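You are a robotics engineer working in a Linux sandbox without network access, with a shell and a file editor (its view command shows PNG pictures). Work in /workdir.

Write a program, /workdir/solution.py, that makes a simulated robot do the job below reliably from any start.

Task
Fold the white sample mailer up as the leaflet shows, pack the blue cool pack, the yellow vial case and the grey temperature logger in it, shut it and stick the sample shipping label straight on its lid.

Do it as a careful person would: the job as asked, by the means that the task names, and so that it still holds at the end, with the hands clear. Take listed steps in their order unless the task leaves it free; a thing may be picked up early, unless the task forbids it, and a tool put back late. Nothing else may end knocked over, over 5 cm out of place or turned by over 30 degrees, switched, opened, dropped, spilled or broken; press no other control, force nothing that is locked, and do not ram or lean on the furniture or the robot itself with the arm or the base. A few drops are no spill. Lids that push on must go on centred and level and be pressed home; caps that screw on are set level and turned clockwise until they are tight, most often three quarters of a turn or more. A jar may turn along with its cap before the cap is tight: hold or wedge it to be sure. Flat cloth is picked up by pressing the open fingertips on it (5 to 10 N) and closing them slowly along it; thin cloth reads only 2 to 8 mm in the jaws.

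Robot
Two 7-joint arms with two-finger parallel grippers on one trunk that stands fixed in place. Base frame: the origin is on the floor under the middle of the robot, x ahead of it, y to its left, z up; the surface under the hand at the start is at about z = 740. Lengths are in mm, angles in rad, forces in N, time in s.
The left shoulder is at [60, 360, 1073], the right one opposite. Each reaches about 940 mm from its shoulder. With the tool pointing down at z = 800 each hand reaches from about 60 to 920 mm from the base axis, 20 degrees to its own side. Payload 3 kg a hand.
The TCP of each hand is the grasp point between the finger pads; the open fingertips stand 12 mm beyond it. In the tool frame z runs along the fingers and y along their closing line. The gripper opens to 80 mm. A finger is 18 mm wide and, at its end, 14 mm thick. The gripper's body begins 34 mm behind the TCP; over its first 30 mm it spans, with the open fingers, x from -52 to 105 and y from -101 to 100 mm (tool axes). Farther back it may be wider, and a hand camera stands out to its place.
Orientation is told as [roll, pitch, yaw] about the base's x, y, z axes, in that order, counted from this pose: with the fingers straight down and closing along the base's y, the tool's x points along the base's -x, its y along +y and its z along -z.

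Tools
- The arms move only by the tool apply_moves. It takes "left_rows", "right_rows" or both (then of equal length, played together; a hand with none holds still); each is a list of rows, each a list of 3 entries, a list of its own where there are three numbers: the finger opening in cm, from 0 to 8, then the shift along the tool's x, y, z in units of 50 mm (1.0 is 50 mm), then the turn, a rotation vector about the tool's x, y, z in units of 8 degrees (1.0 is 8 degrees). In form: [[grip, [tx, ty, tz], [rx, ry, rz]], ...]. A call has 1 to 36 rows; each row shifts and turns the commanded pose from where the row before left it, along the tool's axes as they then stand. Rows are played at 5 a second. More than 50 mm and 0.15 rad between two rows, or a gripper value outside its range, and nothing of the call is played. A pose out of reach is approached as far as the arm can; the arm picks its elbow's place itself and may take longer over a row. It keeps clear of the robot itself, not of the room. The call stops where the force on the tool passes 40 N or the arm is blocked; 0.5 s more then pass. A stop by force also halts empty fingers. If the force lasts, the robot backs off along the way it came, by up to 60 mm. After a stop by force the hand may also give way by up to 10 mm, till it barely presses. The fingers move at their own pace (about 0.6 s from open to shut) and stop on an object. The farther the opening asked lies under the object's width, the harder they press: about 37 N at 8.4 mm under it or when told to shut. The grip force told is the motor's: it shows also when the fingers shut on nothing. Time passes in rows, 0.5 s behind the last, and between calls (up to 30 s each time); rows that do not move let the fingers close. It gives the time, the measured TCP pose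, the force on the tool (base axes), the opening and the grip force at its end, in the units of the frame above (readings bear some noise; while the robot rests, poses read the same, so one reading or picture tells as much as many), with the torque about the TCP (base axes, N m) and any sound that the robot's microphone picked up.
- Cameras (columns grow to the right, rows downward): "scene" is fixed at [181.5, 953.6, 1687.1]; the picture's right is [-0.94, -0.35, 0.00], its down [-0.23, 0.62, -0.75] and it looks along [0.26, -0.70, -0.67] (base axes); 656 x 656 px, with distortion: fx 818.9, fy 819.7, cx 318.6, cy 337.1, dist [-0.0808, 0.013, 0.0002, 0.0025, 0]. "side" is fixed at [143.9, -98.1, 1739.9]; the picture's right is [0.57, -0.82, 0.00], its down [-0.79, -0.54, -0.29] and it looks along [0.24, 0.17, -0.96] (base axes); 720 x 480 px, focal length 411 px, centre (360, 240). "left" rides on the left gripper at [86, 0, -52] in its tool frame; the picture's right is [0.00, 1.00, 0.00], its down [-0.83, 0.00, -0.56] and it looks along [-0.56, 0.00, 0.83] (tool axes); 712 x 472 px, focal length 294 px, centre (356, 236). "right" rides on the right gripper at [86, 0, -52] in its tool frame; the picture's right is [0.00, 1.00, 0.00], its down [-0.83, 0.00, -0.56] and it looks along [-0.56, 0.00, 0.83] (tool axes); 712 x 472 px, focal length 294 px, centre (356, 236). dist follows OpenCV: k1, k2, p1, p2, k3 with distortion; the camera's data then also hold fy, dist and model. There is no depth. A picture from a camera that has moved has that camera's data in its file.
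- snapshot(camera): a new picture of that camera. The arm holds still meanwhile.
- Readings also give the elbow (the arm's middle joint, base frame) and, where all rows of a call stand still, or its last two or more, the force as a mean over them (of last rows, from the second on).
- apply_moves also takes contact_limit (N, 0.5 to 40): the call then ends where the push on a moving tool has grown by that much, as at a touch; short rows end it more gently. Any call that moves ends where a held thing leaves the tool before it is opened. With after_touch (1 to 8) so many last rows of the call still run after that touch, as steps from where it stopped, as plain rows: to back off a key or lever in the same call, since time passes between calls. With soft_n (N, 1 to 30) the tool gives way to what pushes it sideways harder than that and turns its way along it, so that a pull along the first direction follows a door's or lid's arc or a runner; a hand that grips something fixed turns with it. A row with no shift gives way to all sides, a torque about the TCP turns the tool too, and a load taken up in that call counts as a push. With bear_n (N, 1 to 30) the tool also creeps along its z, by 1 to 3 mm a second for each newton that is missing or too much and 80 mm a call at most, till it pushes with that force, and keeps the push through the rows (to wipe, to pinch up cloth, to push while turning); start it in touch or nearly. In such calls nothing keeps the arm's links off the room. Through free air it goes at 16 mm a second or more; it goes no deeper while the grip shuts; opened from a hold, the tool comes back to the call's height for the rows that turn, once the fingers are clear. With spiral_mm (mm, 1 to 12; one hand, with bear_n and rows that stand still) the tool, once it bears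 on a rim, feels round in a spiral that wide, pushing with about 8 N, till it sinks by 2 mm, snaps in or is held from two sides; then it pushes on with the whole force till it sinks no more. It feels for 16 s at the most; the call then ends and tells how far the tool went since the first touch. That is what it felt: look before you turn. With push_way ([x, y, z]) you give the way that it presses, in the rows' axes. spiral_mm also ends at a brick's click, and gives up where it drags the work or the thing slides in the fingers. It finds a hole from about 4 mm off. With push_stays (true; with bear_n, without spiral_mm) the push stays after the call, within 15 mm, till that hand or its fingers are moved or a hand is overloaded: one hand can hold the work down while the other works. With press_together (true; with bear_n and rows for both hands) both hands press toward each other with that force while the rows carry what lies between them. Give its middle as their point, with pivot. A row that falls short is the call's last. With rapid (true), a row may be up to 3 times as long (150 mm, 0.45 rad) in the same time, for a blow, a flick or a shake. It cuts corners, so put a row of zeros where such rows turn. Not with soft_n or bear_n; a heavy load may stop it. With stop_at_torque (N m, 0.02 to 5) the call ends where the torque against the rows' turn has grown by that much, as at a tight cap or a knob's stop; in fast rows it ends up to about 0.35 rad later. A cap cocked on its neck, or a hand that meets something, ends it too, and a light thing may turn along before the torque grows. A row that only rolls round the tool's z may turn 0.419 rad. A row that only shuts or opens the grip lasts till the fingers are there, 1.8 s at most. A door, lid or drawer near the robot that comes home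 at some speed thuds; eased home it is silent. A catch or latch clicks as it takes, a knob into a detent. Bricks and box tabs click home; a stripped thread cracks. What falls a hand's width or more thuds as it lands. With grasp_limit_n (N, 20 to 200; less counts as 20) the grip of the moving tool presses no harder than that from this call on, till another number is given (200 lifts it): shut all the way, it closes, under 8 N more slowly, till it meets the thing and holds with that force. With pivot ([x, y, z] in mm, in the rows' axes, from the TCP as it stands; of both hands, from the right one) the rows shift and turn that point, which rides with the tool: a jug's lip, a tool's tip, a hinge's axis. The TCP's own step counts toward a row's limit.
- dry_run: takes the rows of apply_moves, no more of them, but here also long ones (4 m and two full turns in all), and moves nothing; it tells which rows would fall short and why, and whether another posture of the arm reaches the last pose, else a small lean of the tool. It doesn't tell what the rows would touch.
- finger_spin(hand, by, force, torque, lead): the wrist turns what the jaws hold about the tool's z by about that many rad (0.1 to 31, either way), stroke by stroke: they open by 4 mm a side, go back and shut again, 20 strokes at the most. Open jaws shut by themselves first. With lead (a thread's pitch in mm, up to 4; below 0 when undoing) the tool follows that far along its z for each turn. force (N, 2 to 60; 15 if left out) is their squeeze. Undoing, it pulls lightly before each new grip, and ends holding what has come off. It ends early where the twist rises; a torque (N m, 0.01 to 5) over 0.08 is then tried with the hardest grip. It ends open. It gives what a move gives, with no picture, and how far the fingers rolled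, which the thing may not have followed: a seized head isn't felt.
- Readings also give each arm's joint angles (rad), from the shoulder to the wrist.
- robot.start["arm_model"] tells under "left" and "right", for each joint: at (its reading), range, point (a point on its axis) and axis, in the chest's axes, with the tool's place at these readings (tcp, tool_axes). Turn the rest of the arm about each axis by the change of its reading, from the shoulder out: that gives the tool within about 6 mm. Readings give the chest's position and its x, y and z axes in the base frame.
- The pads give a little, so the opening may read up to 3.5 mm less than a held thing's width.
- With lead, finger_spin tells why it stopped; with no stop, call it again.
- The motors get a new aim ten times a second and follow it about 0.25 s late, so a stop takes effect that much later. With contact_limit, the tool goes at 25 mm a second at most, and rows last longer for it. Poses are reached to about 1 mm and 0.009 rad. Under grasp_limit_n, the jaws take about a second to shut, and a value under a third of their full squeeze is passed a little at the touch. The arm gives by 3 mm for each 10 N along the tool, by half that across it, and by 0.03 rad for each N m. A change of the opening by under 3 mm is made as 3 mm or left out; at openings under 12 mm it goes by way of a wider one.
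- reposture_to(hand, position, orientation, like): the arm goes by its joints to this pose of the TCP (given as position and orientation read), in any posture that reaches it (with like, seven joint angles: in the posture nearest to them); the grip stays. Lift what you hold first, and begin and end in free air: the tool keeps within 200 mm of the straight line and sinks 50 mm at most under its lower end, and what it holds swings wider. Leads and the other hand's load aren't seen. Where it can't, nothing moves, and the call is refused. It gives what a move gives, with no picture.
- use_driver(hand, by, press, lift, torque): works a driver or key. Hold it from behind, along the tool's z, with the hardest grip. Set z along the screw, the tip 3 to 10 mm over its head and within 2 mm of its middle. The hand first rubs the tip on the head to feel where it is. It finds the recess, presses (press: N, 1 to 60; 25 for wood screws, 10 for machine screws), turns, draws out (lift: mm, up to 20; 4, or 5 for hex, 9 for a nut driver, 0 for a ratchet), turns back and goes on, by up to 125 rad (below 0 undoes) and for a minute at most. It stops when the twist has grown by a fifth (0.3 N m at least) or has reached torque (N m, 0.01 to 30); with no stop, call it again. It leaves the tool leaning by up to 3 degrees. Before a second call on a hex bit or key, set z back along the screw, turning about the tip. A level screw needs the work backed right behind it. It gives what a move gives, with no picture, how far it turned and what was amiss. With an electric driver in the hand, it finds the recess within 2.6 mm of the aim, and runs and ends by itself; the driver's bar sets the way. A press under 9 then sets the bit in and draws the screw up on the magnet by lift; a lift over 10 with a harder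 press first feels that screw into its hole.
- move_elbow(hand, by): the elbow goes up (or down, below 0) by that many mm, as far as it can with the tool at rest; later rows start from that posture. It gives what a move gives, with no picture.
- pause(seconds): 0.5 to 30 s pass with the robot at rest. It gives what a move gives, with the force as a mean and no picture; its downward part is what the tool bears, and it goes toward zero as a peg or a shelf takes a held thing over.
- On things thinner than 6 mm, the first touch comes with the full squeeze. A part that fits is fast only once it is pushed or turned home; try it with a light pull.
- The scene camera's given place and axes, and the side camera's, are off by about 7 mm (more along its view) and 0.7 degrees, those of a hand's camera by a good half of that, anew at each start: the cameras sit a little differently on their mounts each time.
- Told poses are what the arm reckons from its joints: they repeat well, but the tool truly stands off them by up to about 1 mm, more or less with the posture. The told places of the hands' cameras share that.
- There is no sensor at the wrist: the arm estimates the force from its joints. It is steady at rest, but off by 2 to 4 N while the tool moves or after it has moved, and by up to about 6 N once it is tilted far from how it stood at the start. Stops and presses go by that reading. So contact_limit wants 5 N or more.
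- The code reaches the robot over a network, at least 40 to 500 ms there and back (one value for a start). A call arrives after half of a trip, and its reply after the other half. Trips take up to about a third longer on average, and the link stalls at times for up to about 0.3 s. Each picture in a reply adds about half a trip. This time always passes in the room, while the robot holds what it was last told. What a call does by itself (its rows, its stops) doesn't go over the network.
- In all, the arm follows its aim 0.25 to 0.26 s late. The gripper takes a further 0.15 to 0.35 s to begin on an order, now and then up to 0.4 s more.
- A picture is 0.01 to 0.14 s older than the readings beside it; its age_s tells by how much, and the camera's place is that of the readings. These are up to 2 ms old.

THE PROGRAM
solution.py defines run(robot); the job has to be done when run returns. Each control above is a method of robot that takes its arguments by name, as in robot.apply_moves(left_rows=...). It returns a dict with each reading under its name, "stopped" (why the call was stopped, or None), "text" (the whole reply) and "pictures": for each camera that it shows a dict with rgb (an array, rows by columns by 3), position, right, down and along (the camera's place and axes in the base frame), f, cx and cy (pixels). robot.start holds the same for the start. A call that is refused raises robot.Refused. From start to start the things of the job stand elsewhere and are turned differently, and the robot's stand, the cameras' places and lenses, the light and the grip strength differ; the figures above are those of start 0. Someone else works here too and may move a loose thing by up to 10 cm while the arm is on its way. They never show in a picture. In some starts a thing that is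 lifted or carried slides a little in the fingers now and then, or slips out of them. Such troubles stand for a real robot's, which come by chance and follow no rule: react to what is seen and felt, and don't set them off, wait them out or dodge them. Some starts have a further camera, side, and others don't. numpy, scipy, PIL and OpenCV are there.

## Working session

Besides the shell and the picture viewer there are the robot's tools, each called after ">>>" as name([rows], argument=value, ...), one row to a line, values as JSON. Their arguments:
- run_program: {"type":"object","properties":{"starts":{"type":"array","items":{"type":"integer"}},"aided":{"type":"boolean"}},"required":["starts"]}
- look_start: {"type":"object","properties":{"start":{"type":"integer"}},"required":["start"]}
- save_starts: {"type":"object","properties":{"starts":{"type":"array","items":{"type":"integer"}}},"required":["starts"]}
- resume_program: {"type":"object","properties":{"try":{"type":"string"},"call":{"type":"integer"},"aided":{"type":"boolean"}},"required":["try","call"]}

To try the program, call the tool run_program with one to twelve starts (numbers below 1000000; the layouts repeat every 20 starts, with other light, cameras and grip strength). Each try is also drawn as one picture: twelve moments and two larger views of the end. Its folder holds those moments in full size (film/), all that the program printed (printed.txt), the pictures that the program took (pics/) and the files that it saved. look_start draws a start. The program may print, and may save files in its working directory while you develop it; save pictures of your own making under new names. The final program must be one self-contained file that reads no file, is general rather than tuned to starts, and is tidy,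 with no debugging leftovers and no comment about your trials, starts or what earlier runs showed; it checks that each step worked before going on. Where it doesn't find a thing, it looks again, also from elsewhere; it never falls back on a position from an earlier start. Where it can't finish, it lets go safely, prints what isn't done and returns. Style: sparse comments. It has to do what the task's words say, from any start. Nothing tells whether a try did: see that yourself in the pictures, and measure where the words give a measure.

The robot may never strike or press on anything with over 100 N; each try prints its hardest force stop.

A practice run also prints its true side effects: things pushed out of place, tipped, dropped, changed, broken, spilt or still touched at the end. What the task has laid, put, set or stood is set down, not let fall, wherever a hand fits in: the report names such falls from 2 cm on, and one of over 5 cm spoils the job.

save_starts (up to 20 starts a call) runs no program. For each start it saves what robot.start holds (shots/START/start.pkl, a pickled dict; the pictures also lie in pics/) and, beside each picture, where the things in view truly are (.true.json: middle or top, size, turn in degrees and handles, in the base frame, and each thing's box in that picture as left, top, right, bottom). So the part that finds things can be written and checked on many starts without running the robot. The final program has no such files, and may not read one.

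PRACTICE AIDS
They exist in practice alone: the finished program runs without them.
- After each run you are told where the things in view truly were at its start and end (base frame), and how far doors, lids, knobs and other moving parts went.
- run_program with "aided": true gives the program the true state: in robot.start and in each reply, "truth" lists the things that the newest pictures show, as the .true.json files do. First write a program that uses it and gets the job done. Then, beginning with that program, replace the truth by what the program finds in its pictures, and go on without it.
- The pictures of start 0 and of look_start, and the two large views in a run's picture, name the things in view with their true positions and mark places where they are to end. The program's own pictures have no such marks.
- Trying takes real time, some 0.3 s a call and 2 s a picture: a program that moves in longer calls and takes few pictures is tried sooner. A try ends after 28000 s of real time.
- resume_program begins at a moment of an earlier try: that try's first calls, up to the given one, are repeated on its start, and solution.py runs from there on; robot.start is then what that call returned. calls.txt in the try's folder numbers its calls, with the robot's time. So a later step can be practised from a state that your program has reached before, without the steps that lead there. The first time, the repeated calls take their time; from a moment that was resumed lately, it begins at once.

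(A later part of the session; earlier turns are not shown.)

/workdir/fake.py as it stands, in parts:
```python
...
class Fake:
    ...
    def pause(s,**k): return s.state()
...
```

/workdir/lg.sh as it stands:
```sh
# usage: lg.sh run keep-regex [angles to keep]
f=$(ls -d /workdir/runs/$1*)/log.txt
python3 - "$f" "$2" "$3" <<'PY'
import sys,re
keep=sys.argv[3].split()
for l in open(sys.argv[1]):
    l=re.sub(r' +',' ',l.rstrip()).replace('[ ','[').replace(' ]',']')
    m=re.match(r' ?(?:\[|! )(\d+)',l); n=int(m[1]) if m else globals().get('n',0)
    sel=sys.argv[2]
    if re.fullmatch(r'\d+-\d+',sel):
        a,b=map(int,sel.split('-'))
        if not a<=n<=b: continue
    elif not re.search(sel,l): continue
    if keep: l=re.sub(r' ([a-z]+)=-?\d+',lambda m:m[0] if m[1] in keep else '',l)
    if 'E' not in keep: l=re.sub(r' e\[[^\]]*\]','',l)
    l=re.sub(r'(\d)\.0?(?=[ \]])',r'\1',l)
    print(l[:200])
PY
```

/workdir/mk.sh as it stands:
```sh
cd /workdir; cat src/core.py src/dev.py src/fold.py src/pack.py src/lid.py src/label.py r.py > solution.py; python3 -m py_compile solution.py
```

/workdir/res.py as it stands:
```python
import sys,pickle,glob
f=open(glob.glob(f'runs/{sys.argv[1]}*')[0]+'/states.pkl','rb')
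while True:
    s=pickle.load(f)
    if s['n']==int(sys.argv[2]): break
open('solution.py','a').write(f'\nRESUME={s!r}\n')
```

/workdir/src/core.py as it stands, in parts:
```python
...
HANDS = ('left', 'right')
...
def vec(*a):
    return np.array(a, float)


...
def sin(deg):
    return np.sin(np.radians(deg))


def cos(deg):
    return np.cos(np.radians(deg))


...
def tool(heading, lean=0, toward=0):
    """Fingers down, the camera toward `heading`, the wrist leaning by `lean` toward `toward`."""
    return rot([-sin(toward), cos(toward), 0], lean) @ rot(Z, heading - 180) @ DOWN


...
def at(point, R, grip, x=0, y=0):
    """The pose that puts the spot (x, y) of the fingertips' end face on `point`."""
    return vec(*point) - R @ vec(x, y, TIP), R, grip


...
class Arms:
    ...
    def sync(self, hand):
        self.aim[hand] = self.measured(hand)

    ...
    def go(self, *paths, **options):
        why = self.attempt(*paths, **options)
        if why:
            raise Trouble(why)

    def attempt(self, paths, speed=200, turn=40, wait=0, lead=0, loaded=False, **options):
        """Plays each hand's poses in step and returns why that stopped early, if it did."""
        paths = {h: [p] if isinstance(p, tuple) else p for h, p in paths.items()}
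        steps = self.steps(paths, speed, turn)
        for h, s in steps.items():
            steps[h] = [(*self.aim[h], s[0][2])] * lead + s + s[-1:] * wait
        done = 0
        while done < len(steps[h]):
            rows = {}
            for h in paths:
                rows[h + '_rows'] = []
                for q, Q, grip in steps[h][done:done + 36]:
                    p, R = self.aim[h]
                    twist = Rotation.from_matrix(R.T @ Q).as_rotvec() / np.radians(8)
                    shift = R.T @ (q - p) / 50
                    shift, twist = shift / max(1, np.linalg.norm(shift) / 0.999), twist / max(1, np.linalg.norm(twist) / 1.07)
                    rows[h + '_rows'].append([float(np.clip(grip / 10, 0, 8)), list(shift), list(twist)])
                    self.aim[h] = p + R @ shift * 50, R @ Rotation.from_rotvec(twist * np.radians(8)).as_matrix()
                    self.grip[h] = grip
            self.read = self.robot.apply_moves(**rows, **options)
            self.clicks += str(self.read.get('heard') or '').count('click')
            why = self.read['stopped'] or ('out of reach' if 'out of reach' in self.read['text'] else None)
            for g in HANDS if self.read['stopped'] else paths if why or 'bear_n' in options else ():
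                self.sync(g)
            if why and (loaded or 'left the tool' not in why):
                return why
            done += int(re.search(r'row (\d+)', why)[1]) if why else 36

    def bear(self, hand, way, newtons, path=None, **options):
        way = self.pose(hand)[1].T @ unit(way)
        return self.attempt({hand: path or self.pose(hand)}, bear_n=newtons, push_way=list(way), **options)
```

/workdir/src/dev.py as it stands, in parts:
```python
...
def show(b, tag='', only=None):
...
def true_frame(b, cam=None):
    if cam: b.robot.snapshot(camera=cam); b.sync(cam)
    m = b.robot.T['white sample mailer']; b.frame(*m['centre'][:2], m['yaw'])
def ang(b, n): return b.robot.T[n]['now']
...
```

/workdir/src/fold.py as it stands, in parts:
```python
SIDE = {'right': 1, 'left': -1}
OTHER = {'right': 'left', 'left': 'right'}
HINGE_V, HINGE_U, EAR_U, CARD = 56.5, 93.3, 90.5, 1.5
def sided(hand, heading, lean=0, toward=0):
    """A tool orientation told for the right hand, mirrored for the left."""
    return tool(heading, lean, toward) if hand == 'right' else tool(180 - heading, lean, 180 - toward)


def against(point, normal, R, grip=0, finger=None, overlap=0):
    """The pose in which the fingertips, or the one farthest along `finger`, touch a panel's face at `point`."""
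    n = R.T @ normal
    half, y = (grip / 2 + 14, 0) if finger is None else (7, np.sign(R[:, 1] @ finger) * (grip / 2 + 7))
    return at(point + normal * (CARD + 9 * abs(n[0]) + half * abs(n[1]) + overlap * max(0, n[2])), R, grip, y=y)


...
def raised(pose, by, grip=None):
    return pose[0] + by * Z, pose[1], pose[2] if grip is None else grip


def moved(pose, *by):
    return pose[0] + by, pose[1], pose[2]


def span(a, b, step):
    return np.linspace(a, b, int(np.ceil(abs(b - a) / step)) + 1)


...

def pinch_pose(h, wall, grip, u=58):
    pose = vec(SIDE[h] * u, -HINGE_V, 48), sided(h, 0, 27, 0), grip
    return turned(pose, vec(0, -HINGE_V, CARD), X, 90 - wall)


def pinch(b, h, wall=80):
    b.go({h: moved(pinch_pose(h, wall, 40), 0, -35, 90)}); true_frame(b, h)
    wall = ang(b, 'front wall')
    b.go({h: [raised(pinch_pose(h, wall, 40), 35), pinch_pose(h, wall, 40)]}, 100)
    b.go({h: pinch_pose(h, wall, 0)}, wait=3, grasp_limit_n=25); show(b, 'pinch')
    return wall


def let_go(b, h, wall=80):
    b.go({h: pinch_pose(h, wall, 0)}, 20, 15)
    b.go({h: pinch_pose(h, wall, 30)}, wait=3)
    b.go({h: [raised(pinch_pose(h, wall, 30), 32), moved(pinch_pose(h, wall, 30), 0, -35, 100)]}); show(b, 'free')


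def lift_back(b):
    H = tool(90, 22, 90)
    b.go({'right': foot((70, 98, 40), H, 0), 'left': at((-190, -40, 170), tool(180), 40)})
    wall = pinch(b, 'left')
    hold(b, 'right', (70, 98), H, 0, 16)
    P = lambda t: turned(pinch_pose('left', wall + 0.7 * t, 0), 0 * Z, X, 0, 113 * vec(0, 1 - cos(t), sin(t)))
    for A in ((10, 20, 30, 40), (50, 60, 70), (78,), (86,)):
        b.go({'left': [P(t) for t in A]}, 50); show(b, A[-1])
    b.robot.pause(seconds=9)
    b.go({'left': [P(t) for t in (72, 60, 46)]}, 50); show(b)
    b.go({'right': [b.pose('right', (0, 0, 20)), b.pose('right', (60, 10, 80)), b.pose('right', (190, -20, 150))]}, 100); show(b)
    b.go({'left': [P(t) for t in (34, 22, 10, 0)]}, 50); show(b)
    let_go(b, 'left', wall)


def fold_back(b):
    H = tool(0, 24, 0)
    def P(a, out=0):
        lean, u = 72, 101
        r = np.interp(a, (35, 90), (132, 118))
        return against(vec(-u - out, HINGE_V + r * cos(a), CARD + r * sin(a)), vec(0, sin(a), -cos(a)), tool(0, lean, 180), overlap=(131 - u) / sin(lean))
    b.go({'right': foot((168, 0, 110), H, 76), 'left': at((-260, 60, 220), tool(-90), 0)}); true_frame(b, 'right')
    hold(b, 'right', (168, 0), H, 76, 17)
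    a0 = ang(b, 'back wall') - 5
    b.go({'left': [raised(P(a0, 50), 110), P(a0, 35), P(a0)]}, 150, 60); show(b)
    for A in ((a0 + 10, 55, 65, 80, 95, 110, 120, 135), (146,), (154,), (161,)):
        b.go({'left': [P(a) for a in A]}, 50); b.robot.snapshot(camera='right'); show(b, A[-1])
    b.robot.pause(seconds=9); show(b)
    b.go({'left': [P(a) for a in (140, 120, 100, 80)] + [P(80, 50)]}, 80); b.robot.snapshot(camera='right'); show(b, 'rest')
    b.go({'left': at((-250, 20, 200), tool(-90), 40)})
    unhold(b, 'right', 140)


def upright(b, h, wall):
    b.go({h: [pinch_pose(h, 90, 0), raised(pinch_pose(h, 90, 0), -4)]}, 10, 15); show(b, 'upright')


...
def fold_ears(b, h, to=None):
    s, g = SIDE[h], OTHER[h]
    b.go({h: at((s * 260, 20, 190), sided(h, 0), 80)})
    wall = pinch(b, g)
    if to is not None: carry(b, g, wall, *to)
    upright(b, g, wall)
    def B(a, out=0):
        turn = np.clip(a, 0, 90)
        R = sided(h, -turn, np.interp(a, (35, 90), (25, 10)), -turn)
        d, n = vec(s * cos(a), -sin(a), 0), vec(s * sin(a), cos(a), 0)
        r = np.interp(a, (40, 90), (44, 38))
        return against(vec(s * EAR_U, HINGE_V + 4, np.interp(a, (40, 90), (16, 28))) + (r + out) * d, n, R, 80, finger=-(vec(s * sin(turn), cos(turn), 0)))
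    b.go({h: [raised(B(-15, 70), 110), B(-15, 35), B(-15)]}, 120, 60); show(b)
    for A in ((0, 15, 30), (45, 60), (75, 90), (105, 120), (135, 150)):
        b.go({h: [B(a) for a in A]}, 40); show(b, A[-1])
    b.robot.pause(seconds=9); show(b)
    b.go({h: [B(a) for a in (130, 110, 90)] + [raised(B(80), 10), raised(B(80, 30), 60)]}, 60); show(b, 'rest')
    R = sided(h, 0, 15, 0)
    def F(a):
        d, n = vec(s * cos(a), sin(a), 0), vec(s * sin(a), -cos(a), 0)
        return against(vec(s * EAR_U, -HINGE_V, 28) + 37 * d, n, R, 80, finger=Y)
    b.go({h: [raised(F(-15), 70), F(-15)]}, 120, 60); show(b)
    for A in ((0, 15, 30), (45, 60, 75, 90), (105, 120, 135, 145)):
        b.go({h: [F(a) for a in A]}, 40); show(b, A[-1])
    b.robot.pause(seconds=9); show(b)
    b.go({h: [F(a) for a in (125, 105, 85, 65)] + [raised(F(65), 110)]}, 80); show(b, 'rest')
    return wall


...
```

View /workdir/v/a.png

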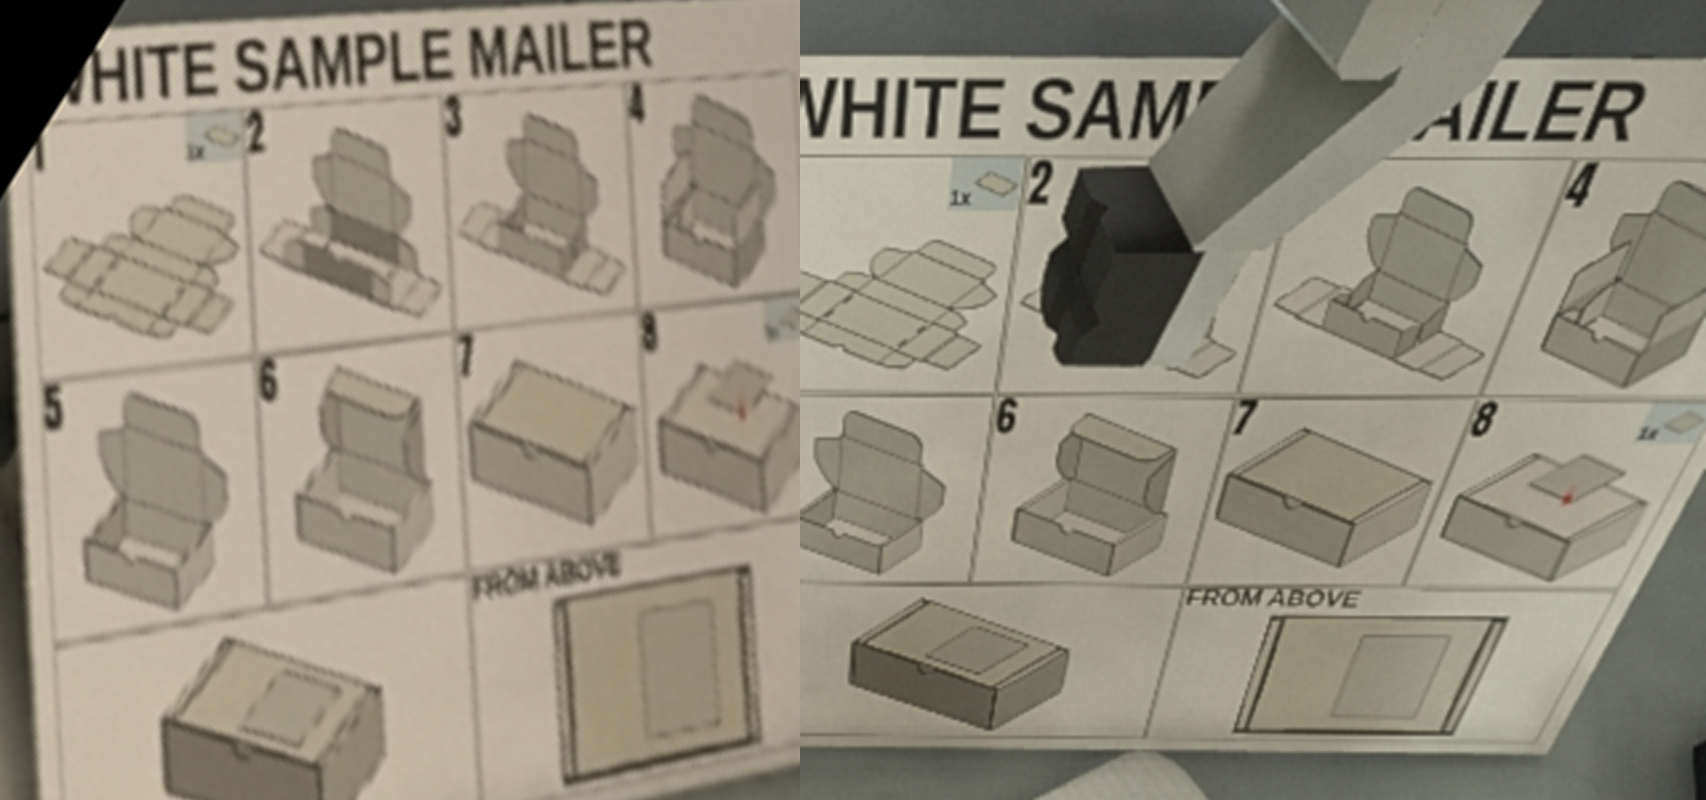

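```bash
cd /workdir; cp -r src old/src_046; python3 - <<'E'
s=open('src/core.py').read()
old=s[s.index("            for g in HANDS if self.read['stopped']"):s.index("    def bear(")]
new='''            idle = {g: self.pose(g) for g in HANDS if g not in paths and self.read['stopped']}
            for g in HANDS if self.read['stopped'] else paths if why or 'bear_n' in options else ():
                self.sync(g)
            for g, pose in idle.items():
                if f'{g} hand' not in why and np.linalg.norm(pose[0] - self.pose(g)[0]) > 2:
                    self.attempt({g: pose}, 15)
            if why and (loaded or 'left the tool' not in why):
                return why
            done += int(re.search(r'row (\\d+)', why)[1]) if why else 36

'''
s=s.replace(old,new); open('src/core.py','w').write(s)
s=open('src/fold.py').read()
s=s.replace("(146,), (154,), (161,)):","(142,)):").replace("50); b.robot.snapshot(camera='right'); show(b, A[-1])","50); show(b, A[-1])").replace("80); b.robot.snapshot(camera='right'); show(b, 'rest')","80); show(b, 'rest')")
open('src/fold.py','w').write(s)
E
cat > src/lid.py <<'E'


LID_HINGE = vec(0, HINGE_V, 59.5)


def wing_pose(h, gap, grip=None):
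    """Fingers from the side, the rear one flat behind the upright lid."""
    return at((SIDE[h] * 56, HINGE_V + 2.5 - gap / 2, 104), sided(h, 180, 78, 0), gap if grip is None else grip)


def fold_wing(b, h):
    s, R = SIDE[h], wing_pose(h, 80)[1]
    def W(a):
        d, n = vec(s * cos(a), -sin(a), 0), vec(s * sin(a), cos(a), 0)
        return against(vec(s * 82, HINGE_V, 104) + np.interp(a, (45, 110), (36, 32)) * d, n, R, 80, finger=-Y)
    b.go({h: [moved(W(-25), s * 90, -60, 110), moved(W(-25), s * 70, 0, 0), W(-25)]}, 150, 60); show(b)
    for A in ((-10, 0, 15, 30, 45, 60, 75, 90), (105, 120, 135, 145)):
        b.go({h: [W(a) for a in A]}, 40); show(b, A[-1])
    gap = HINGE_V + 2.5 - (b.pose(h)[0][1] - 40)
    b.go({h: [moved(wing_pose(h, k), 0, k - gap, 0) for k in span(80, gap, 8)]}, 25); show(b, 'straddle')


def leave_wing(b, h):
    pose = moved(wing_pose(h, 70), 0, 4, 0)
    b.go({h: pose}, 35)
    b.go({h: [moved(pose, SIDE[h] * 50, 0, 0), moved(pose, SIDE[h] * 120, 0, 30)]}, 60); show(b, 'rest')


def fold_tuck(b):
    R, top = tool(0), vec(30, HINGE_V, 169.5)
    def T(a):
        return against(top + 35 * vec(0, -sin(a), cos(a)), vec(0, cos(a), sin(a)), R, 80, finger=-Y)
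    b.go({'right': [moved(T(-20), 60, -120, 60), raised(T(-20), 50), T(-20), T(-5)]}); show(b)
    b.attempt({'left': wing_pose('left', 7, 0)}, 15, wait=1, grasp_limit_n=25); show(b, 'flat')
    b.go({'right': [T(a) for a in (15, 30, 45, 60, 75, 90, 105, 115)]}, 50); show(b, 'tuck')
    b.go({'left': wing_pose('left', 20), 'right': [raised(T(115), 25), raised(T(115), 90)]}, 80); show(b, 'rest')


def shut(b, h='right'):
    s = SIDE[h]
    def frame(l):
        return vec(0, -sin(l), cos(l)), vec(0, cos(l), sin(l))
    def P(l, gap, r, lean=0):
        along, out = frame(l)
        R = sided(h, 0, lean, -90)
        return at(LID_HINGE + r * along + CARD * out, R, gap, y=np.sign(R[1, 1]) * gap / 2)
    def G(l, tuck, reach, lean=25):
        along, out = frame(l)
        front = LID_HINGE + 110 * along + reach * frame(l + tuck)[0] + CARD * frame(l + tuck)[1]
        gap = (CARD - (front - LID_HINGE) @ out) / (vec(0, cos(lean), sin(lean)) @ out)
        R = sided(h, 0, lean, -90)
        return at(front, R, gap, y=-np.sign(R[1, 1]) * gap / 2)
    l = ang(b, 'lid') + ang(b, 'back wall') - 90
    g = OTHER[h]
    H = lambda out, z: at((-s * (90.5 + out), 0, z), sided(g, 180, 80, 0), 60, x=-9)
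    b.go({g: [H(90, 130), H(0, 72)]}); b.go({g: H(0, 54)}, 12); show(b, 'held')
    b.go({h: [raised(P(l - 6, 80, 97), 80), P(l - 6, 80, 97)]}); show(b)
    for A in ((l, 15, 30), (40,), (48, 56)):
        b.go({h: [P(a, 80, 97) for a in A]}, 40); show(b, A[-1])
    b.go({h: [P(56, k, 97) for k in (70, 60, 50, 44)]}, 25); show(b, 'over')
    for a in ((56, 65, 34, 0), (56, 80, 34, 8), (56, 95, 34, 16), (57, 112, 34, 25), (62, 113, 33, 25), (67, 110, 31, 25), (72, 105, 27, 25)):
        b.attempt({h: G(*a)}, 20); show(b, a)
    b.attempt({h: P(73, 70, 85, 25)}, 30); show(b)
    for a in ((78, 70, 88, 16), (84, 70, 90, 10), (90, 70, 92, 10), (92, 70, 94, 10)):
        b.attempt({h: P(*a)}, 15); show(b, a)
    b.attempt({h: raised(P(90, 70, 96, 10), -7)}, 10); show(b, 'home'); b.robot.pause(seconds=9)
    b.go({h: raised(b.pose(h), 30)}, 20); show(b, 'up')
    b.go({h: raised(b.pose(h), 100), g: [H(0, 72), H(90, 130)]}, 100); b.robot.pause(seconds=20); true_frame(b, h); show(b, 'shut')
E
cat > r.py <<'E'
def lid(b):
    true_frame(b)
    b.go({'left':at((-200,-60,200),tool(180),40),'right':at((300,-20,240),tool(-90),80)})
    w=pinch(b,'left',90);upright(b,'left',w)
    fold_wing(b,'right');b.go({'right':wing_pose('right',17)},10);show(b);b.robot.pause(seconds=8);show(b);leave_wing(b,'right')
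    let_go(b,'left',90)
    b.go({'left':at((-300,-20,240),tool(-90),80),'right':[at((260,-20,240),tool(0),40),at((200,-60,200),tool(0),40)]})
    w=pinch(b,'right',90);upright(b,'right',w)
    fold_wing(b,'left');let_go(b,'right',90)
    fold_tuck(b);leave_wing(b,'left')
    b.go({'right':at((40,-60,260),tool(0),80)})
    true_frame(b,'right');show(b)
    shut(b)
def main(b):
    lid(b)
E
./mk.sh; ./lg.sh 046_start11 "220-233" "bw l tf"; python3 res.py 046_start11 228
```

```text
[221] r[0.3 -24.5 111] F[1 -1 0] g35 | box [0 0 1] y0 t0 bw=89 tf=14
[223 down] r[0.9 -13.8 35.5] F[2 1 1] g35 | box [0 0 1] y0 t0 bw=89
[224 open] r[1 -13.7 35.4] F[1 2 1] g43 | box [0 0 1] y0 t0 bw=89
[226] r[1.8 -94.8 259.9] F[2 1 0] g80 | box [0 0 1] y0 t0 tf=14
blue cool pack [-43 0 11] 90 0
yellow vial case [47 -0 12] 270 0
grey temperature logger [1 -1 11] 90 0
[233 pinch] r[57.3 -56.4 48] F[1 2 1] g3 | box [0 0 2] y0 t0 bw=89
```

>>> resume_program(try="046_start11", call=228, aided=true)

```text
start 11: the program ran to its end; ended at 608 s after 41 calls; force stops 0; side effects: none; picture: runs/047_start11/film.png
truly, at the start (base frame, mm): white sample mailer middle [461.0, -40.0, 741.0], turned -95.0 degrees; blue cool pack middle [453.0, 276.0, 748.0], turned -2.0 degrees; white sample mailer inside top [465.0, -40.0, 743.0], turned -95.0 degrees; yellow vial case middle [680.0, 150.0, 749.0], turned -160.0 degrees; grey temperature logger middle [466.0, -414.0, 748.0], turned 57.0 degrees; sample shipping label middle [649.0, -354.0, 815.0], turned -106.0 degrees; white sample mailer left back ear middle [553.0, 68.0, 741.0], turned to 0.0 degrees (shut 90.0, open 0.0); white sample mailer left lid wing middle [639.0, 50.0, 741.0], turned to 0.0 degrees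 (shut 90.0, open 0.0); white sample mailer left inner wall middle [475.0, 146.0, 741.0], turned to 0.0 degrees (shut 90.0, open 0.0); white sample mailer left wall top middle [473.0, 115.0, 741.0], turned to 0.0 degrees (shut 90.0, open 0.0); white sample mailer left outer wall middle [470.0, 82.0, 741.0], turned to -0.0 degrees (shut 90.0, open 0.0); label feeder middle [690.0, -366.0, 777.0], turned -106.0 degrees; white sample mailer right inner wall middle [446.0, -226.0, 741.0], turned to 0.0 degrees (shut 90.0, open 0.0); white sample mailer right wall top middle [448.0, -194.0, 741.0], turned to 0.0 degrees (shut 90.0, open 0.0); white sample mailer right back ear middle [535.0, -161.0, 741.0], turned to 0.0 degrees (shut 90.0, open 0.0); white sample mailer lid middle [630.0, -53.0, 741.0], turned to -0.0 degrees (shut 90.0, open 0.0)
truly, at the end (base frame, mm): white sample mailer middle [536.0, -17.0, 741.0], turned -47.0 degrees; blue cool pack middle [515.0, 21.0, 751.0], turned 38.0 degrees; white sample mailer inside top [539.0, -15.0, 743.0], turned -47.0 degrees; yellow vial case middle [587.0, -46.0, 752.0], turned -136.0 degrees; grey temperature logger middle [558.0, -9.0, 751.0], turned 42.0 degrees; sample shipping label middle [649.0, -354.0, 815.0], turned -106.0 degrees; white sample mailer left lid wing middle [488.0, 78.0, 849.0], turned to 10.2 degrees (shut 90.0, open 0.0); white sample mailer tuck flap middle [533.0, -21.0, 920.0], turned to 13.8 degrees (shut 90.0, open 0.0); white sample mailer left wall top middle [475.0, 49.0, 799.0], turned to 91.3 degrees (shut 90.0, open 0.0); white sample mailer left back ear middle [498.0, 70.0, 769.0], turned to 89.5 degrees (shut 90.0, open 0.0); white sample mailer left outer wall middle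 [473.0, 51.0, 771.0], turned to 89.5 degrees (shut 90.0, open 0.0); white sample mailer left inner wall middle [478.0, 46.0, 771.0], turned to 88.0 degrees (shut 90.0, open 0.0); white sample mailer left front ear middle [452.0, 27.0, 769.0], turned to 89.5 degrees (shut 90.0, open 0.0); white sample mailer lid middle [560.0, 5.0, 850.0], turned to 22.8 degrees (shut 90.0, open 0.0); white sample mailer back wall middle [577.0, 20.0, 771.0], turned to 91.3 degrees (shut 90.0, open 0.0); white sample mailer right lid wing middle [601.0, -69.0, 842.0], turned to 91.2 degrees (shut 90.0, open 0.0)
truly, parts that move: white sample mailer left back ear turns from 90 (shut) to 0 (open) degrees: 0 at the start, -20.2 to 141.6 on the way, 89.5 at the end; white sample mailer left lid wing turns from 90 (shut) to 0 (open) degrees: 0 at the start, 0 to 14 on the way, 10.2 at the end; white sample mailer left inner wall turns from 90 (shut) to 0 (open) degrees: 0 at the start, 0 to 108.4 on the way, 88 at the end; white sample mailer left wall top turns from 90 (shut) to 0 (open) degrees: 0 at the start, 0 to 98.8 on the way, 91.3 at the end; white sample mailer left outer wall turns from 90 (shut) to 0 (open) degrees: -0 at the start, -0 to 90.5 on the way, 89.5 at the end; white sample mailer right inner wall turns from 90 (shut) to 0 (open) degrees: 0 at the start, 0 to 113.7 on the way, 91.6 at the end; white sample mailer right wall top turns from 90 (shut) to 0 (open) degrees: 0 at the start, -0.3 to 88.6 on the way, 87.6 at the end; white sample mailer right back ear turns from 90 (shut) to 0 (open) degrees: 0 at the start, -20.2 to 139.5 on the way, 89.5 at the end
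```

```bash
cd /workdir; ./lg.sh 047 "228-330" "bw l tf llw rlw fw"; tail -5 runs/047*/printed.txt
```

```text
[233 pinch] l[-58 -56.1 48.3] F[0 0 1] g3 | box [0 1 2] y0 t0 bw=89 fw=90 llw=8
[234 upright] l[-58 -56 48.3] F[0 -2 10] g3 | box [0 1 1] y0 t0 bw=89 fw=90 llw=8
[235] l[-58 -55.8 48.2] F[1 -1 10] g3 r[122.6 127 107] F[3 0 2] g80 | box [0 1 1] y0 t0 bw=89 fw=90 llw=8
[236 90] l[-58 -55.9 48.2] F[0 -1 9] g3 r[97.3 70.1 107.4] F[6 2 -3] g80 | box [0 1 3] y0 t1 fw=91 l=2 rlw=88
[237 145] l[-58.1 -55.4 48.1] F[0 0 10] g3 r[72.4 78 107.6] F[4 1 2] g80 | box [-1 2 2] y1 t0 fw=90 l=-2 rlw=135
[238 straddle] l[-58.2 -55.6 48] F[-1 1 8] g3 r[68 48.9 107.7] F[3 3 0] g21 | box [-1 2 2] y0 t0 fw=90 rlw=146
[239] l[-58.3 -55.6 48] F[-1 0 10] g3 r[67.8 49.8 107.7] F[3 2 0] g16 | box [-1 2 2] y0 t0 fw=90 rlw=154
[240] l[-58.3 -55.6 48] F[-1 0 10] g3 r[67.8 49.8 107.7] F[3 2 0] g16 | box [-1 2 2] y0 t0 fw=90 rlw=154
[242 rest] l[-58.3 -55.6 48] F[-2 0 10] g3 r[188.3 28 137.4] F[2 -1 3] g70 | box [-1 2 1] y0 t0 bw=91 fw=90 llw=8 rlw=91
[245 free] l[-58 -91.2 148.4] F[1 0 1] g30 | box [0 1 1] y0 t0 fw=90 rlw=91
[250 pinch] r[58.4 -55.9 48.2] F[4 1 1] g0 | box [0 52 1] y19 t0 fw=90 rlw=91
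[251 upright] r[58.5 -55.9 44.2] F[3 0 -1] g0 | box [0 52 1] y19 t0 fw=90 rlw=91
[252] l[-121.9 127.8 106.3] F[0 2 -2] g80 | box [0 52 1] y19 t0 bw=90 fw=90 llw=6 l=22
[253 90] l[-97.1 70.9 106.9] F[0 2 -1] g80 | box [20 42 2] y29 t0 bw=91 fw=90 llw=14 l=28
[254 145] l[-72.6 78.9 107.1] F[0 0 -1] g80 | box [35 42 1] y31 t0 bw=91 fw=90 llw=11 l=26
[255 straddle] l[-67.5 48.8 106.7] F[0 2 0] g21 | box [39 40 1] y33 t0 bw=91 fw=90 llw=10 l=23 tf=14
[258 free] r[58.4 -90.2 148.6] F[1 0 2] g30 | box [39 40 1] y33 t0 bw=91 fw=90 llw=10 l=23 tf=14
[259] r[30.5 116.3 215.3] F[2 -1 2] g80 | box [39 40 1] y33 t0 bw=91 llw=10 l=23 rlw=91 tf=14
[260 flat] l[-67.8 56 106.8] F[0 1 -1] g0 | box [39 40 1] y33 t0 bw=91 llw=10 l=23 rlw=91 tf=14
[261 tuck] r[30.7 70.9 170.8] F[2 0 1] g80 | box [39 40 1] y33 t0 bw=91 llw=10 l=35 rlw=91 tf=14
[262 rest] l[-67.8 49.5 106.3] F[1 1 -1] g20 r[30.7 70.7 260.3] F[2 0 1] g80 | box [39 39 1] y33 t0 bw=91 fw=90 llw=10 l=23 tf=14
[264 rest] l[-187.8 28.6 136.7] F[3 1 -3] g70 | box [39 24 1] y43 t0 bw=91 llw=10 l=23 rlw=91 tf=14
[266] r[-55.2 -62.4 272.8] F[3 0 0] g80 | box [0 0 1] y0 t0 bw=91 llw=10 l=23 rlw=91 tf=14
 ! 267 left hand OOR: row 35 (row 35: joint 2, 6 at its end (1 is at the shoulder); short by 4 mm and 0.07 rad)
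[267 TROUBLE out of reach] l[-183.3 44.8 139.1] F[2 -1 -2] g59 | box [0 0 1] y0 t0 bw=91 llw=10 l=23 rlw=91 tf=14
[269 end] l[-183.3 44.8 139.1] F[2 -1 -2] g59 | box [0 0 1] y0 t0 bw=91 llw=10 l=23 rlw=91 tf=14
[-1.4 1.7 1.1 2.9 0.1 -0.6 -3.6] [0.6 -0 0.1 2.2 0 0.9 -0.9]
```

View /workdir/runs/047_start11/film.png

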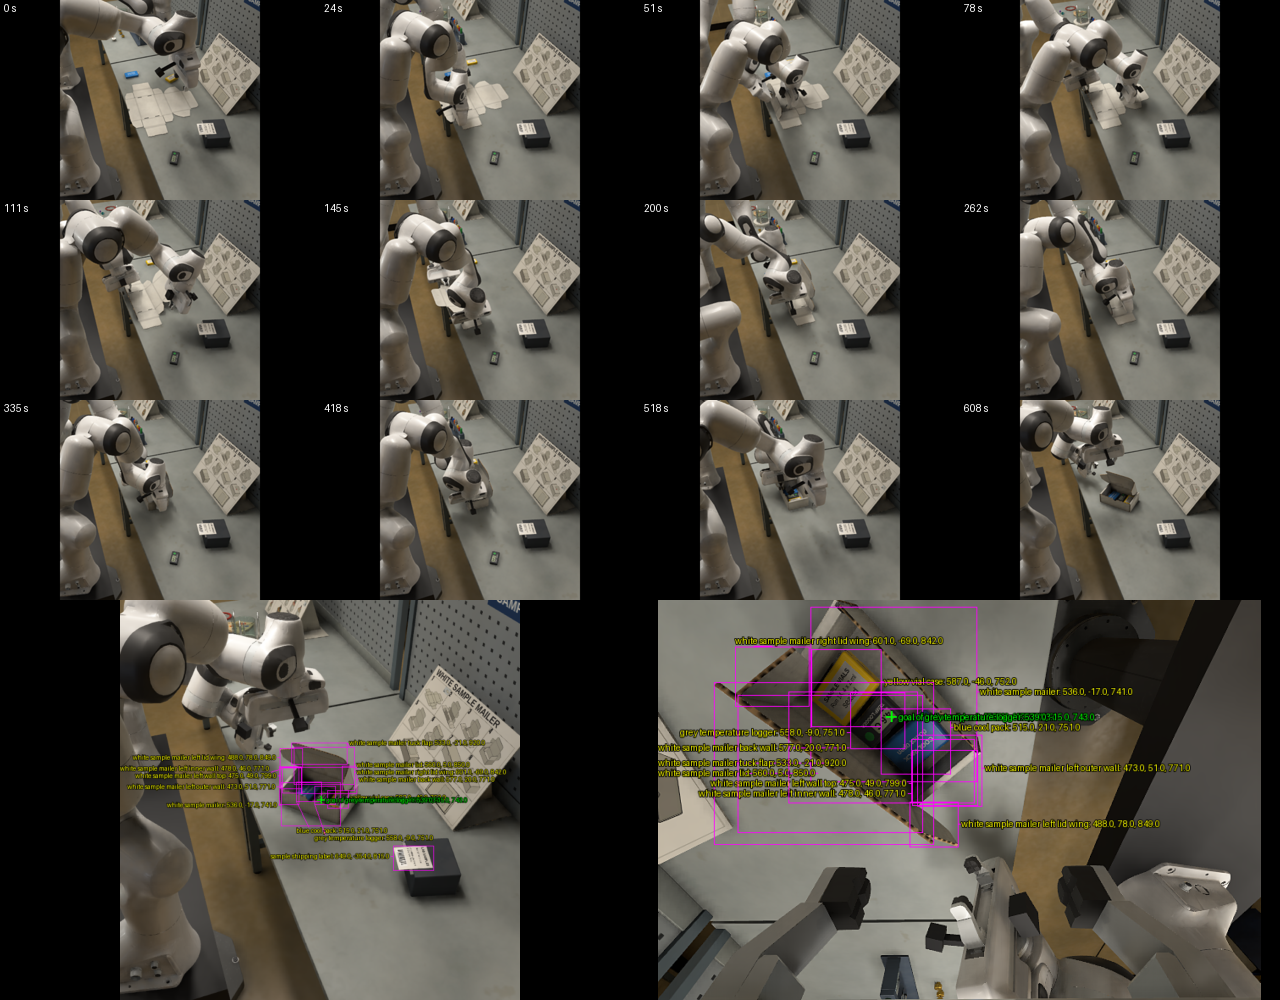

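```bash
cd /workdir; python3 - <<'E'
s=open('src/fold.py').read()
s=s.replace('''def pinch_pose(h, wall, grip, u=58):
    pose = vec(SIDE[h] * u, -HINGE_V, 48), sided(h, 0, 27, 0), grip''','''PINCH = [58, 27]
def pinch_pose(h, wall, grip):
    pose = vec(SIDE[h] * PINCH[0], -HINGE_V, 48), sided(h, 0, PINCH[1], 0), grip''')
open('src/fold.py','w').write(s)
s=open('r.py').read()
s=s.replace("wing_pose('right',17)","wing_pose('right',14)").replace("    true_frame(b)\n","    true_frame(b);PINCH[:]=23,5\n")
open('r.py','w').write(s)
E
./mk.sh; python3 res.py 046_start11 228
```

```text
(no output)
```

>>> resume_program(try="046_start11", call=228, aided=true)

```text
start 11: the program ran to its end; ended at 668 s after 66 calls; force stops 0; side effects: none; picture: runs/048_start11/film.png
truly, at the start (base frame, mm): white sample mailer middle [461.0, -40.0, 741.0], turned -95.0 degrees; blue cool pack middle [453.0, 276.0, 748.0], turned -2.0 degrees; white sample mailer inside top [465.0, -40.0, 743.0], turned -95.0 degrees; yellow vial case middle [680.0, 150.0, 749.0], turned -160.0 degrees; grey temperature logger middle [466.0, -414.0, 748.0], turned 57.0 degrees; sample shipping label middle [649.0, -354.0, 815.0], turned -106.0 degrees; white sample mailer left back ear middle [553.0, 68.0, 741.0], turned to 0.0 degrees (shut 90.0, open 0.0); white sample mailer left lid wing middle [639.0, 50.0, 741.0], turned to 0.0 degrees (shut 90.0, open 0.0); white sample mailer left inner wall middle [475.0, 146.0, 741.0], turned to 0.0 degrees (shut 90.0, open 0.0); white sample mailer left wall top middle [473.0, 115.0, 741.0], turned to 0.0 degrees (shut 90.0, open 0.0); white sample mailer left outer wall middle [470.0, 82.0, 741.0], turned to -0.0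 degrees (shut 90.0, open 0.0); label feeder middle [690.0, -366.0, 777.0], turned -106.0 degrees; white sample mailer right inner wall middle [446.0, -226.0, 741.0], turned to 0.0 degrees (shut 90.0, open 0.0); white sample mailer right wall top middle [448.0, -194.0, 741.0], turned to 0.0 degrees (shut 90.0, open 0.0); white sample mailer right back ear middle [535.0, -161.0, 741.0], turned to 0.0 degrees (shut 90.0, open 0.0); white sample mailer lid middle [630.0, -53.0, 741.0], turned to -0.0 degrees (shut 90.0, open 0.0)
truly, at the end (base frame, mm): white sample mailer middle [515.0, 12.0, 741.0], turned -91.0 degrees; blue cool pack middle [515.0, 56.0, 751.0], turned -1.0 degrees; yellow vial case middle [512.0, -35.0, 752.0], turned 178.0 degrees; grey temperature logger middle [512.0, 12.0, 751.0], turned -2.0 degrees; sample shipping label middle [649.0, -354.0, 815.0], turned -106.0 degrees; white sample mailer tuck flap middle [455.0, 13.0, 858.0], turned to 42.5 degrees (shut 90.0, open 0.0); white sample mailer left wall top middle [516.0, 102.0, 800.0], turned to 89.9 degrees (shut 90.0, open 0.0); white sample mailer left lid wing middle [513.0, 91.0, 814.0], turned to 99.8 degrees (shut 90.0, open 0.0); white sample mailer lid middle [525.0, 12.0, 831.0], turned to 54.0 degrees (shut 90.0, open 0.0); white sample mailer left outer wall middle [516.0, 106.0, 771.0], turned to 89.5 degrees (shut 90.0, open 0.0); white sample mailer right lid wing middle [511.0, -68.0, 814.0], turned to 93.8 degrees (shut 90.0, open 0.0); white sample mailer front wall middle [459.0, 13.0, 770.0], turned to 90.7 degrees (shut 90.0, open 0.0); white sample mailer right wall top middle [514.0, -78.0, 800.0], turned to 87.6 degrees (shut 90.0, open 0.0); white sample mailer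 right inner wall middle [514.0, -74.0, 771.0], turned to 91.7 degrees (shut 90.0, open 0.0); white sample mailer right outer wall middle [514.0, -81.0, 771.0], turned to 89.5 degrees (shut 90.0, open 0.0); white sample mailer back wall middle [571.0, 11.0, 771.0], turned to 91.2 degrees (shut 90.0, open 0.0)
truly, parts that move: white sample mailer left back ear turns from 90 (shut) to 0 (open) degrees: 0 at the start, 0 to 0 on the way, 0 at the end; white sample mailer left lid wing turns from 90 (shut) to 0 (open) degrees: 0 at the start, 0 to 172 on the way, 99.8 at the end; white sample mailer left inner wall turns from 90 (shut) to 0 (open) degrees: 0 at the start, 0 to 89.5 on the way, 89.4 at the end; white sample mailer left wall top turns from 90 (shut) to 0 (open) degrees: 0 at the start, 0 to 90.8 on the way, 89.9 at the end; white sample mailer left outer wall turns from 90 (shut) to 0 (open) degrees: -0 at the start, -0 to 90.3 on the way, 89.5 at the end; white sample mailer right inner wall turns from 90 (shut) to 0 (open) degrees: 0 at the start, 0 to 91.7 on the way, 91.7 at the end; white sample mailer right wall top turns from 90 (shut) to 0 (open) degrees: 0 at the start, 0 to 87.8 on the way, 87.6 at the end; white sample mailer right back ear turns from 90 (shut) to 0 (open) degrees: 0 at the start, 0 to 89.5 on the way, 89.5 at the end
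```

```bash
cd /workdir; ./lg.sh 048 "228-330" "bw l tf llw rlw"; tail -5 runs/048*/printed.txt
```

```text
[233 pinch] l[-22.4 -57 47.7] F[0 1 0] g3 | box [0 0 2] y0 t0 bw=89
[234 upright] l[-22.2 -56.7 47.6] F[-2 -2 8] g3 | box [0 0 1] y0 t0 bw=89
[235] l[-22.1 -56.5 47.4] F[0 0 7] g3 r[122.1 126.4 106.7] F[3 0 0] g80 | box [0 0 1] y0 t0 bw=89
[236 90] r[97.8 70.6 106.8] F[4 2 0] g80 | box [0 0 3] y0 t1 l=2 rlw=87
[237 145] l[-22.7 -56.1 47.4] F[-3 1 6] g3 r[72.1 78.5 107.7] F[6 -1 -1] g80 | box [-1 1 1] y1 t0 l=-2 rlw=137
[238 straddle] l[-22.5 -56.5 47.3] F[-2 1 6] g3 r[67.9 48.5 107.7] F[5 3 2] g20 | box [-1 1 2] y0 t0 rlw=147
[239] l[-22.5 -56.6 47.3] F[-2 1 6] g3 r[67.6 52.1 107.7] F[3 -1 2] g14 | box [-1 1 1] y0 t0 l=-1 rlw=158
[240] l[-22.5 -56.6 47.3] F[-2 1 6] g3 r[67.6 52.1 107.7] F[3 -1 2] g14 | box [-1 0 1] y0 t0 l=-1 rlw=158
[242 rest] r[187.8 28.3 137.1] F[1 1 1] g70 | box [0 0 2] y0 t0 bw=91 rlw=94
[245 free] l[-22 -91.2 148.2] F[1 0 2] g30 | box [0 0 1] y0 t0 rlw=94 tf=14
[250 pinch] r[22.9 -56.1 48.1] F[2 -1 0] g3 | box [0 1 2] y0 t0 bw=91 rlw=94
[251 upright] r[22.8 -55.6 48] F[4 -4 10] g3 | box [0 1 1] y0 t0 bw=91 rlw=94
[252] l[-122.8 127 105.4] F[0 0 -1] g79 r[22.5 -55.3 47.9] F[1 -2 8] g3 | box [0 1 1] y0 t0 bw=91 llw=8
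[253 90] l[-96.8 71 106] F[0 2 -2] g79 r[22.7 -55.1 47.8] F[3 -2 8] g3 | box [0 2 3] y0 t1 llw=91 l=2
[254 145] l[-72.1 77.9 106.4] F[-2 0 0] g80 r[23.1 -54.3 47.8] F[3 -1 9] g3 | box [1 2 1] y-1 t0 bw=90 llw=138 l=-2
[255 straddle] l[-67.8 50.2 106] F[0 3 -2] g19 r[23.1 -54.4 47.7] F[5 -2 9] g3 | box [1 2 2] y-1 t0 llw=150
[258 free] r[23.1 -91.1 147.6] F[2 0 0] g30 | box [4 1 2] y0 t0 bw=90 llw=146 l=-1 rlw=94 tf=14
[259] r[29.5 115.4 215.6] F[0 1 2] g79 | box [5 1 2] y0 t0 bw=90 llw=144 l=-1 rlw=94 tf=14
[260 flat] l[-67.5 55 106] F[1 -1 -1] g5 | box [6 3 1] y2 t0 bw=90 llw=172 rlw=94 tf=14
[261 tuck] r[29.8 71.1 175] F[2 3 8] g79 | box [5 1 1] y0 t0 bw=90 llw=172 l=1 rlw=94 tf=106
[262 rest] l[-67.4 48.6 105.6] F[1 1 0] g20 r[30.2 70.2 261.4] F[3 1 -1] g79 | box [9 1 1] y0 t0 bw=90 llw=140 rlw=94 tf=52
[264 rest] l[-187.2 27.3 135.7] F[2 2 -1] g70 | box [9 -0 1] y0 t0 bw=90 llw=100 rlw=94 tf=52
[266] r[31.5 -59.8 272.1] F[2 1 1] g79 | box [0 0 1] y0 t0 bw=90 llw=100 rlw=94 tf=52
[268 held] l[-99.1 0.8 71] F[1 0 15] g62 | box [0 0 1] y0 t0 bw=90 llw=100 rlw=94 tf=52
[269] l[-99.8 0.7 71] F[3 -2 15] g62 r[-0.5 27.4 168.9] F[1 0 2] g79 | box [0 0 1] y0 t0 bw=90 llw=100 rlw=94 tf=53
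[270 30] l[-99.8 1 71] F[3 -1 15] g62 r[-0.2 -30.9 156.8] F[3 2 1] g80 | box [0 0 1] y0 t0 bw=91 llw=100 l=28 rlw=94 tf=52
[271 40] l[-99.8 1 71] F[3 -1 15] g62 r[-0.2 -44.8 148] F[4 4 0] g80 | box [0 0 1] y0 t0 bw=91 llw=100 l=38 rlw=94 tf=52
[272 56] l[-99.8 0.9 71] F[3 -1 15] g62 r[-0.3 -63.3 128.7] F[3 2 4] g80 | box [0 0 1] y0 t0 bw=91 llw=100 l=53 rlw=94 tf=52
[273 over] l[-99.8 0.9 71] F[2 -1 16] g62 r[0.2 -46 127.8] F[2 1 2] g44 | box [0 0 1] y0 t0 bw=91 llw=100 l=54 rlw=94 tf=52
[274 (56, 65, 34, 0)] l[-99.9 0.9 71] F[2 -1 15] g62 r[-0.2 -37.4 118.7] F[-1 -3 5] g56 | box [0 0 1] y0 t0 llw=100 l=54 rlw=94 tf=66
[275 (56, 80, 34, 8)] l[-99.3 0.5 71] F[3 -1 14] g62 r[0.3 -36 114.4] F[4 0 2] g52 | box [0 0 1] y0 t0 llw=100 l=54 rlw=94 tf=80
[276 (56, 95, 34, 16)] l[-99.4 0.5 71] F[3 -1 15] g62 r[-0.2 -34.4 111.8] F[3 0 2] g45 | box [0 0 1] y0 t0 llw=100 l=54 rlw=94 tf=95
 ! 277 stopped in row 2 (right hand): the held thing left the tool; the commanded pose is now the measured one
[278 (57, 112, 34, 25)] l[-100.4 1.7 70.9] F[1 -1 19] g59 | box [1 6 1] y0 t0 llw=100 l=58 rlw=94 tf=95
[279 (62, 113, 33, 25)] l[-100.3 1.6 70.9] F[1 -1 19] g59 r[-0.8 -32.2 100.6] F[2 -4 9] g40 | box [1 6 1] y0 t0 llw=100 l=64 rlw=94 tf=98
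[280 (67, 110, 31, 25)] l[-100.4 1.5 70.9] F[1 -1 18] g59 r[-0.3 -33.5 97.9] F[3 -3 14] g44 | box [1 6 1] y0 t0 llw=100 l=65 rlw=94 tf=95
[281 (72, 105, 27, 25)] l[-100.4 1.5 70.9] F[1 -1 18] g59 r[-0.7 -34.6 97.8] F[6 1 24] g44 | box [0 6 1] y0 t0 llw=100 l=64 rlw=94 tf=95
[282] l[-100.3 1.8 70.9] F[1 -1 19] g59 r[0.4 -59.5 81.7] F[3 3 1] g70 | box [1 6 1] y0 t0 llw=100 l=72 rlw=94 tf=55
[283 (78, 70, 88, 16)] l[-100.3 1.8 70.9] F[1 0 19] g59 r[-0.5 -65.5 81.8] F[0 1 1] g70 | box [1 6 1] y0 t0 llw=100 l=77 rlw=94 tf=55
[284 (84, 70, 90, 10)] l[-100.4 1.7 70.9] F[1 0 19] g59 r[0.7 -68.3 75.9] F[2 1 2] g70 | box [1 6 1] y0 t0 llw=100 l=83 rlw=94 tf=55
[285 (90, 70, 92, 10)] l[-100.3 1.7 70.9] F[1 0 18] g59 r[0.2 -70.2 70.1] F[5 1 10] g70 | box [1 6 1] y0 t0 llw=100 l=86 rlw=94 tf=43
[286 (92, 70, 94, 10)] l[-100.3 1.7 70.9] F[1 0 18] g59 r[-0 -70.6 68.8] F[7 5 14] g71 | box [1 5 1] y0 t0 llw=100 l=87 rlw=94 tf=37
[287 home] l[-100.3 1.7 70.9] F[1 0 18] g59 r[-0 -71.1 68.3] F[6 8 18] g71 | box [1 5 1] y0 t0 llw=100 l=87 rlw=94 tf=34
[289 up] l[-100.3 1.8 70.9] F[1 0 18] g59 r[0.2 -75.3 89.5] F[2 2 1] g70 | box [1 4 1] y-1 t0 llw=100 l=76 rlw=94 tf=42
[292 shut] l[-192.7 -6.8 140.3] F[1 2 -1] g59 r[0.8 -78.7 189.2] F[3 -1 -1] g70 | box [0 0 1] y0 t0 llw=100 l=54 rlw=94 tf=42
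[294 end] l[-192.7 -6.8 140.3] F[1 2 -1] g59 r[0.8 -78.7 189.2] F[3 -1 -1] g70 | box [0 0 1] y0 t0 llw=100 l=54 rlw=94 tf=42
```

```bash
cd /workdir; python3 - <<'E'
s=open('src/lid.py').read()
s=s.replace("b.go({g: H(0, 54)}, 12); show(b, 'held')","b.go({g: H(0, 60)}, 12); show(b); b.bear(g, -Z, 16, wait=8, push_stays=True); show(b, 'held')")
open('src/lid.py','w').write(s)
E
./mk.sh; python3 res.py 048_start11 266
```

```text
(no output)
```

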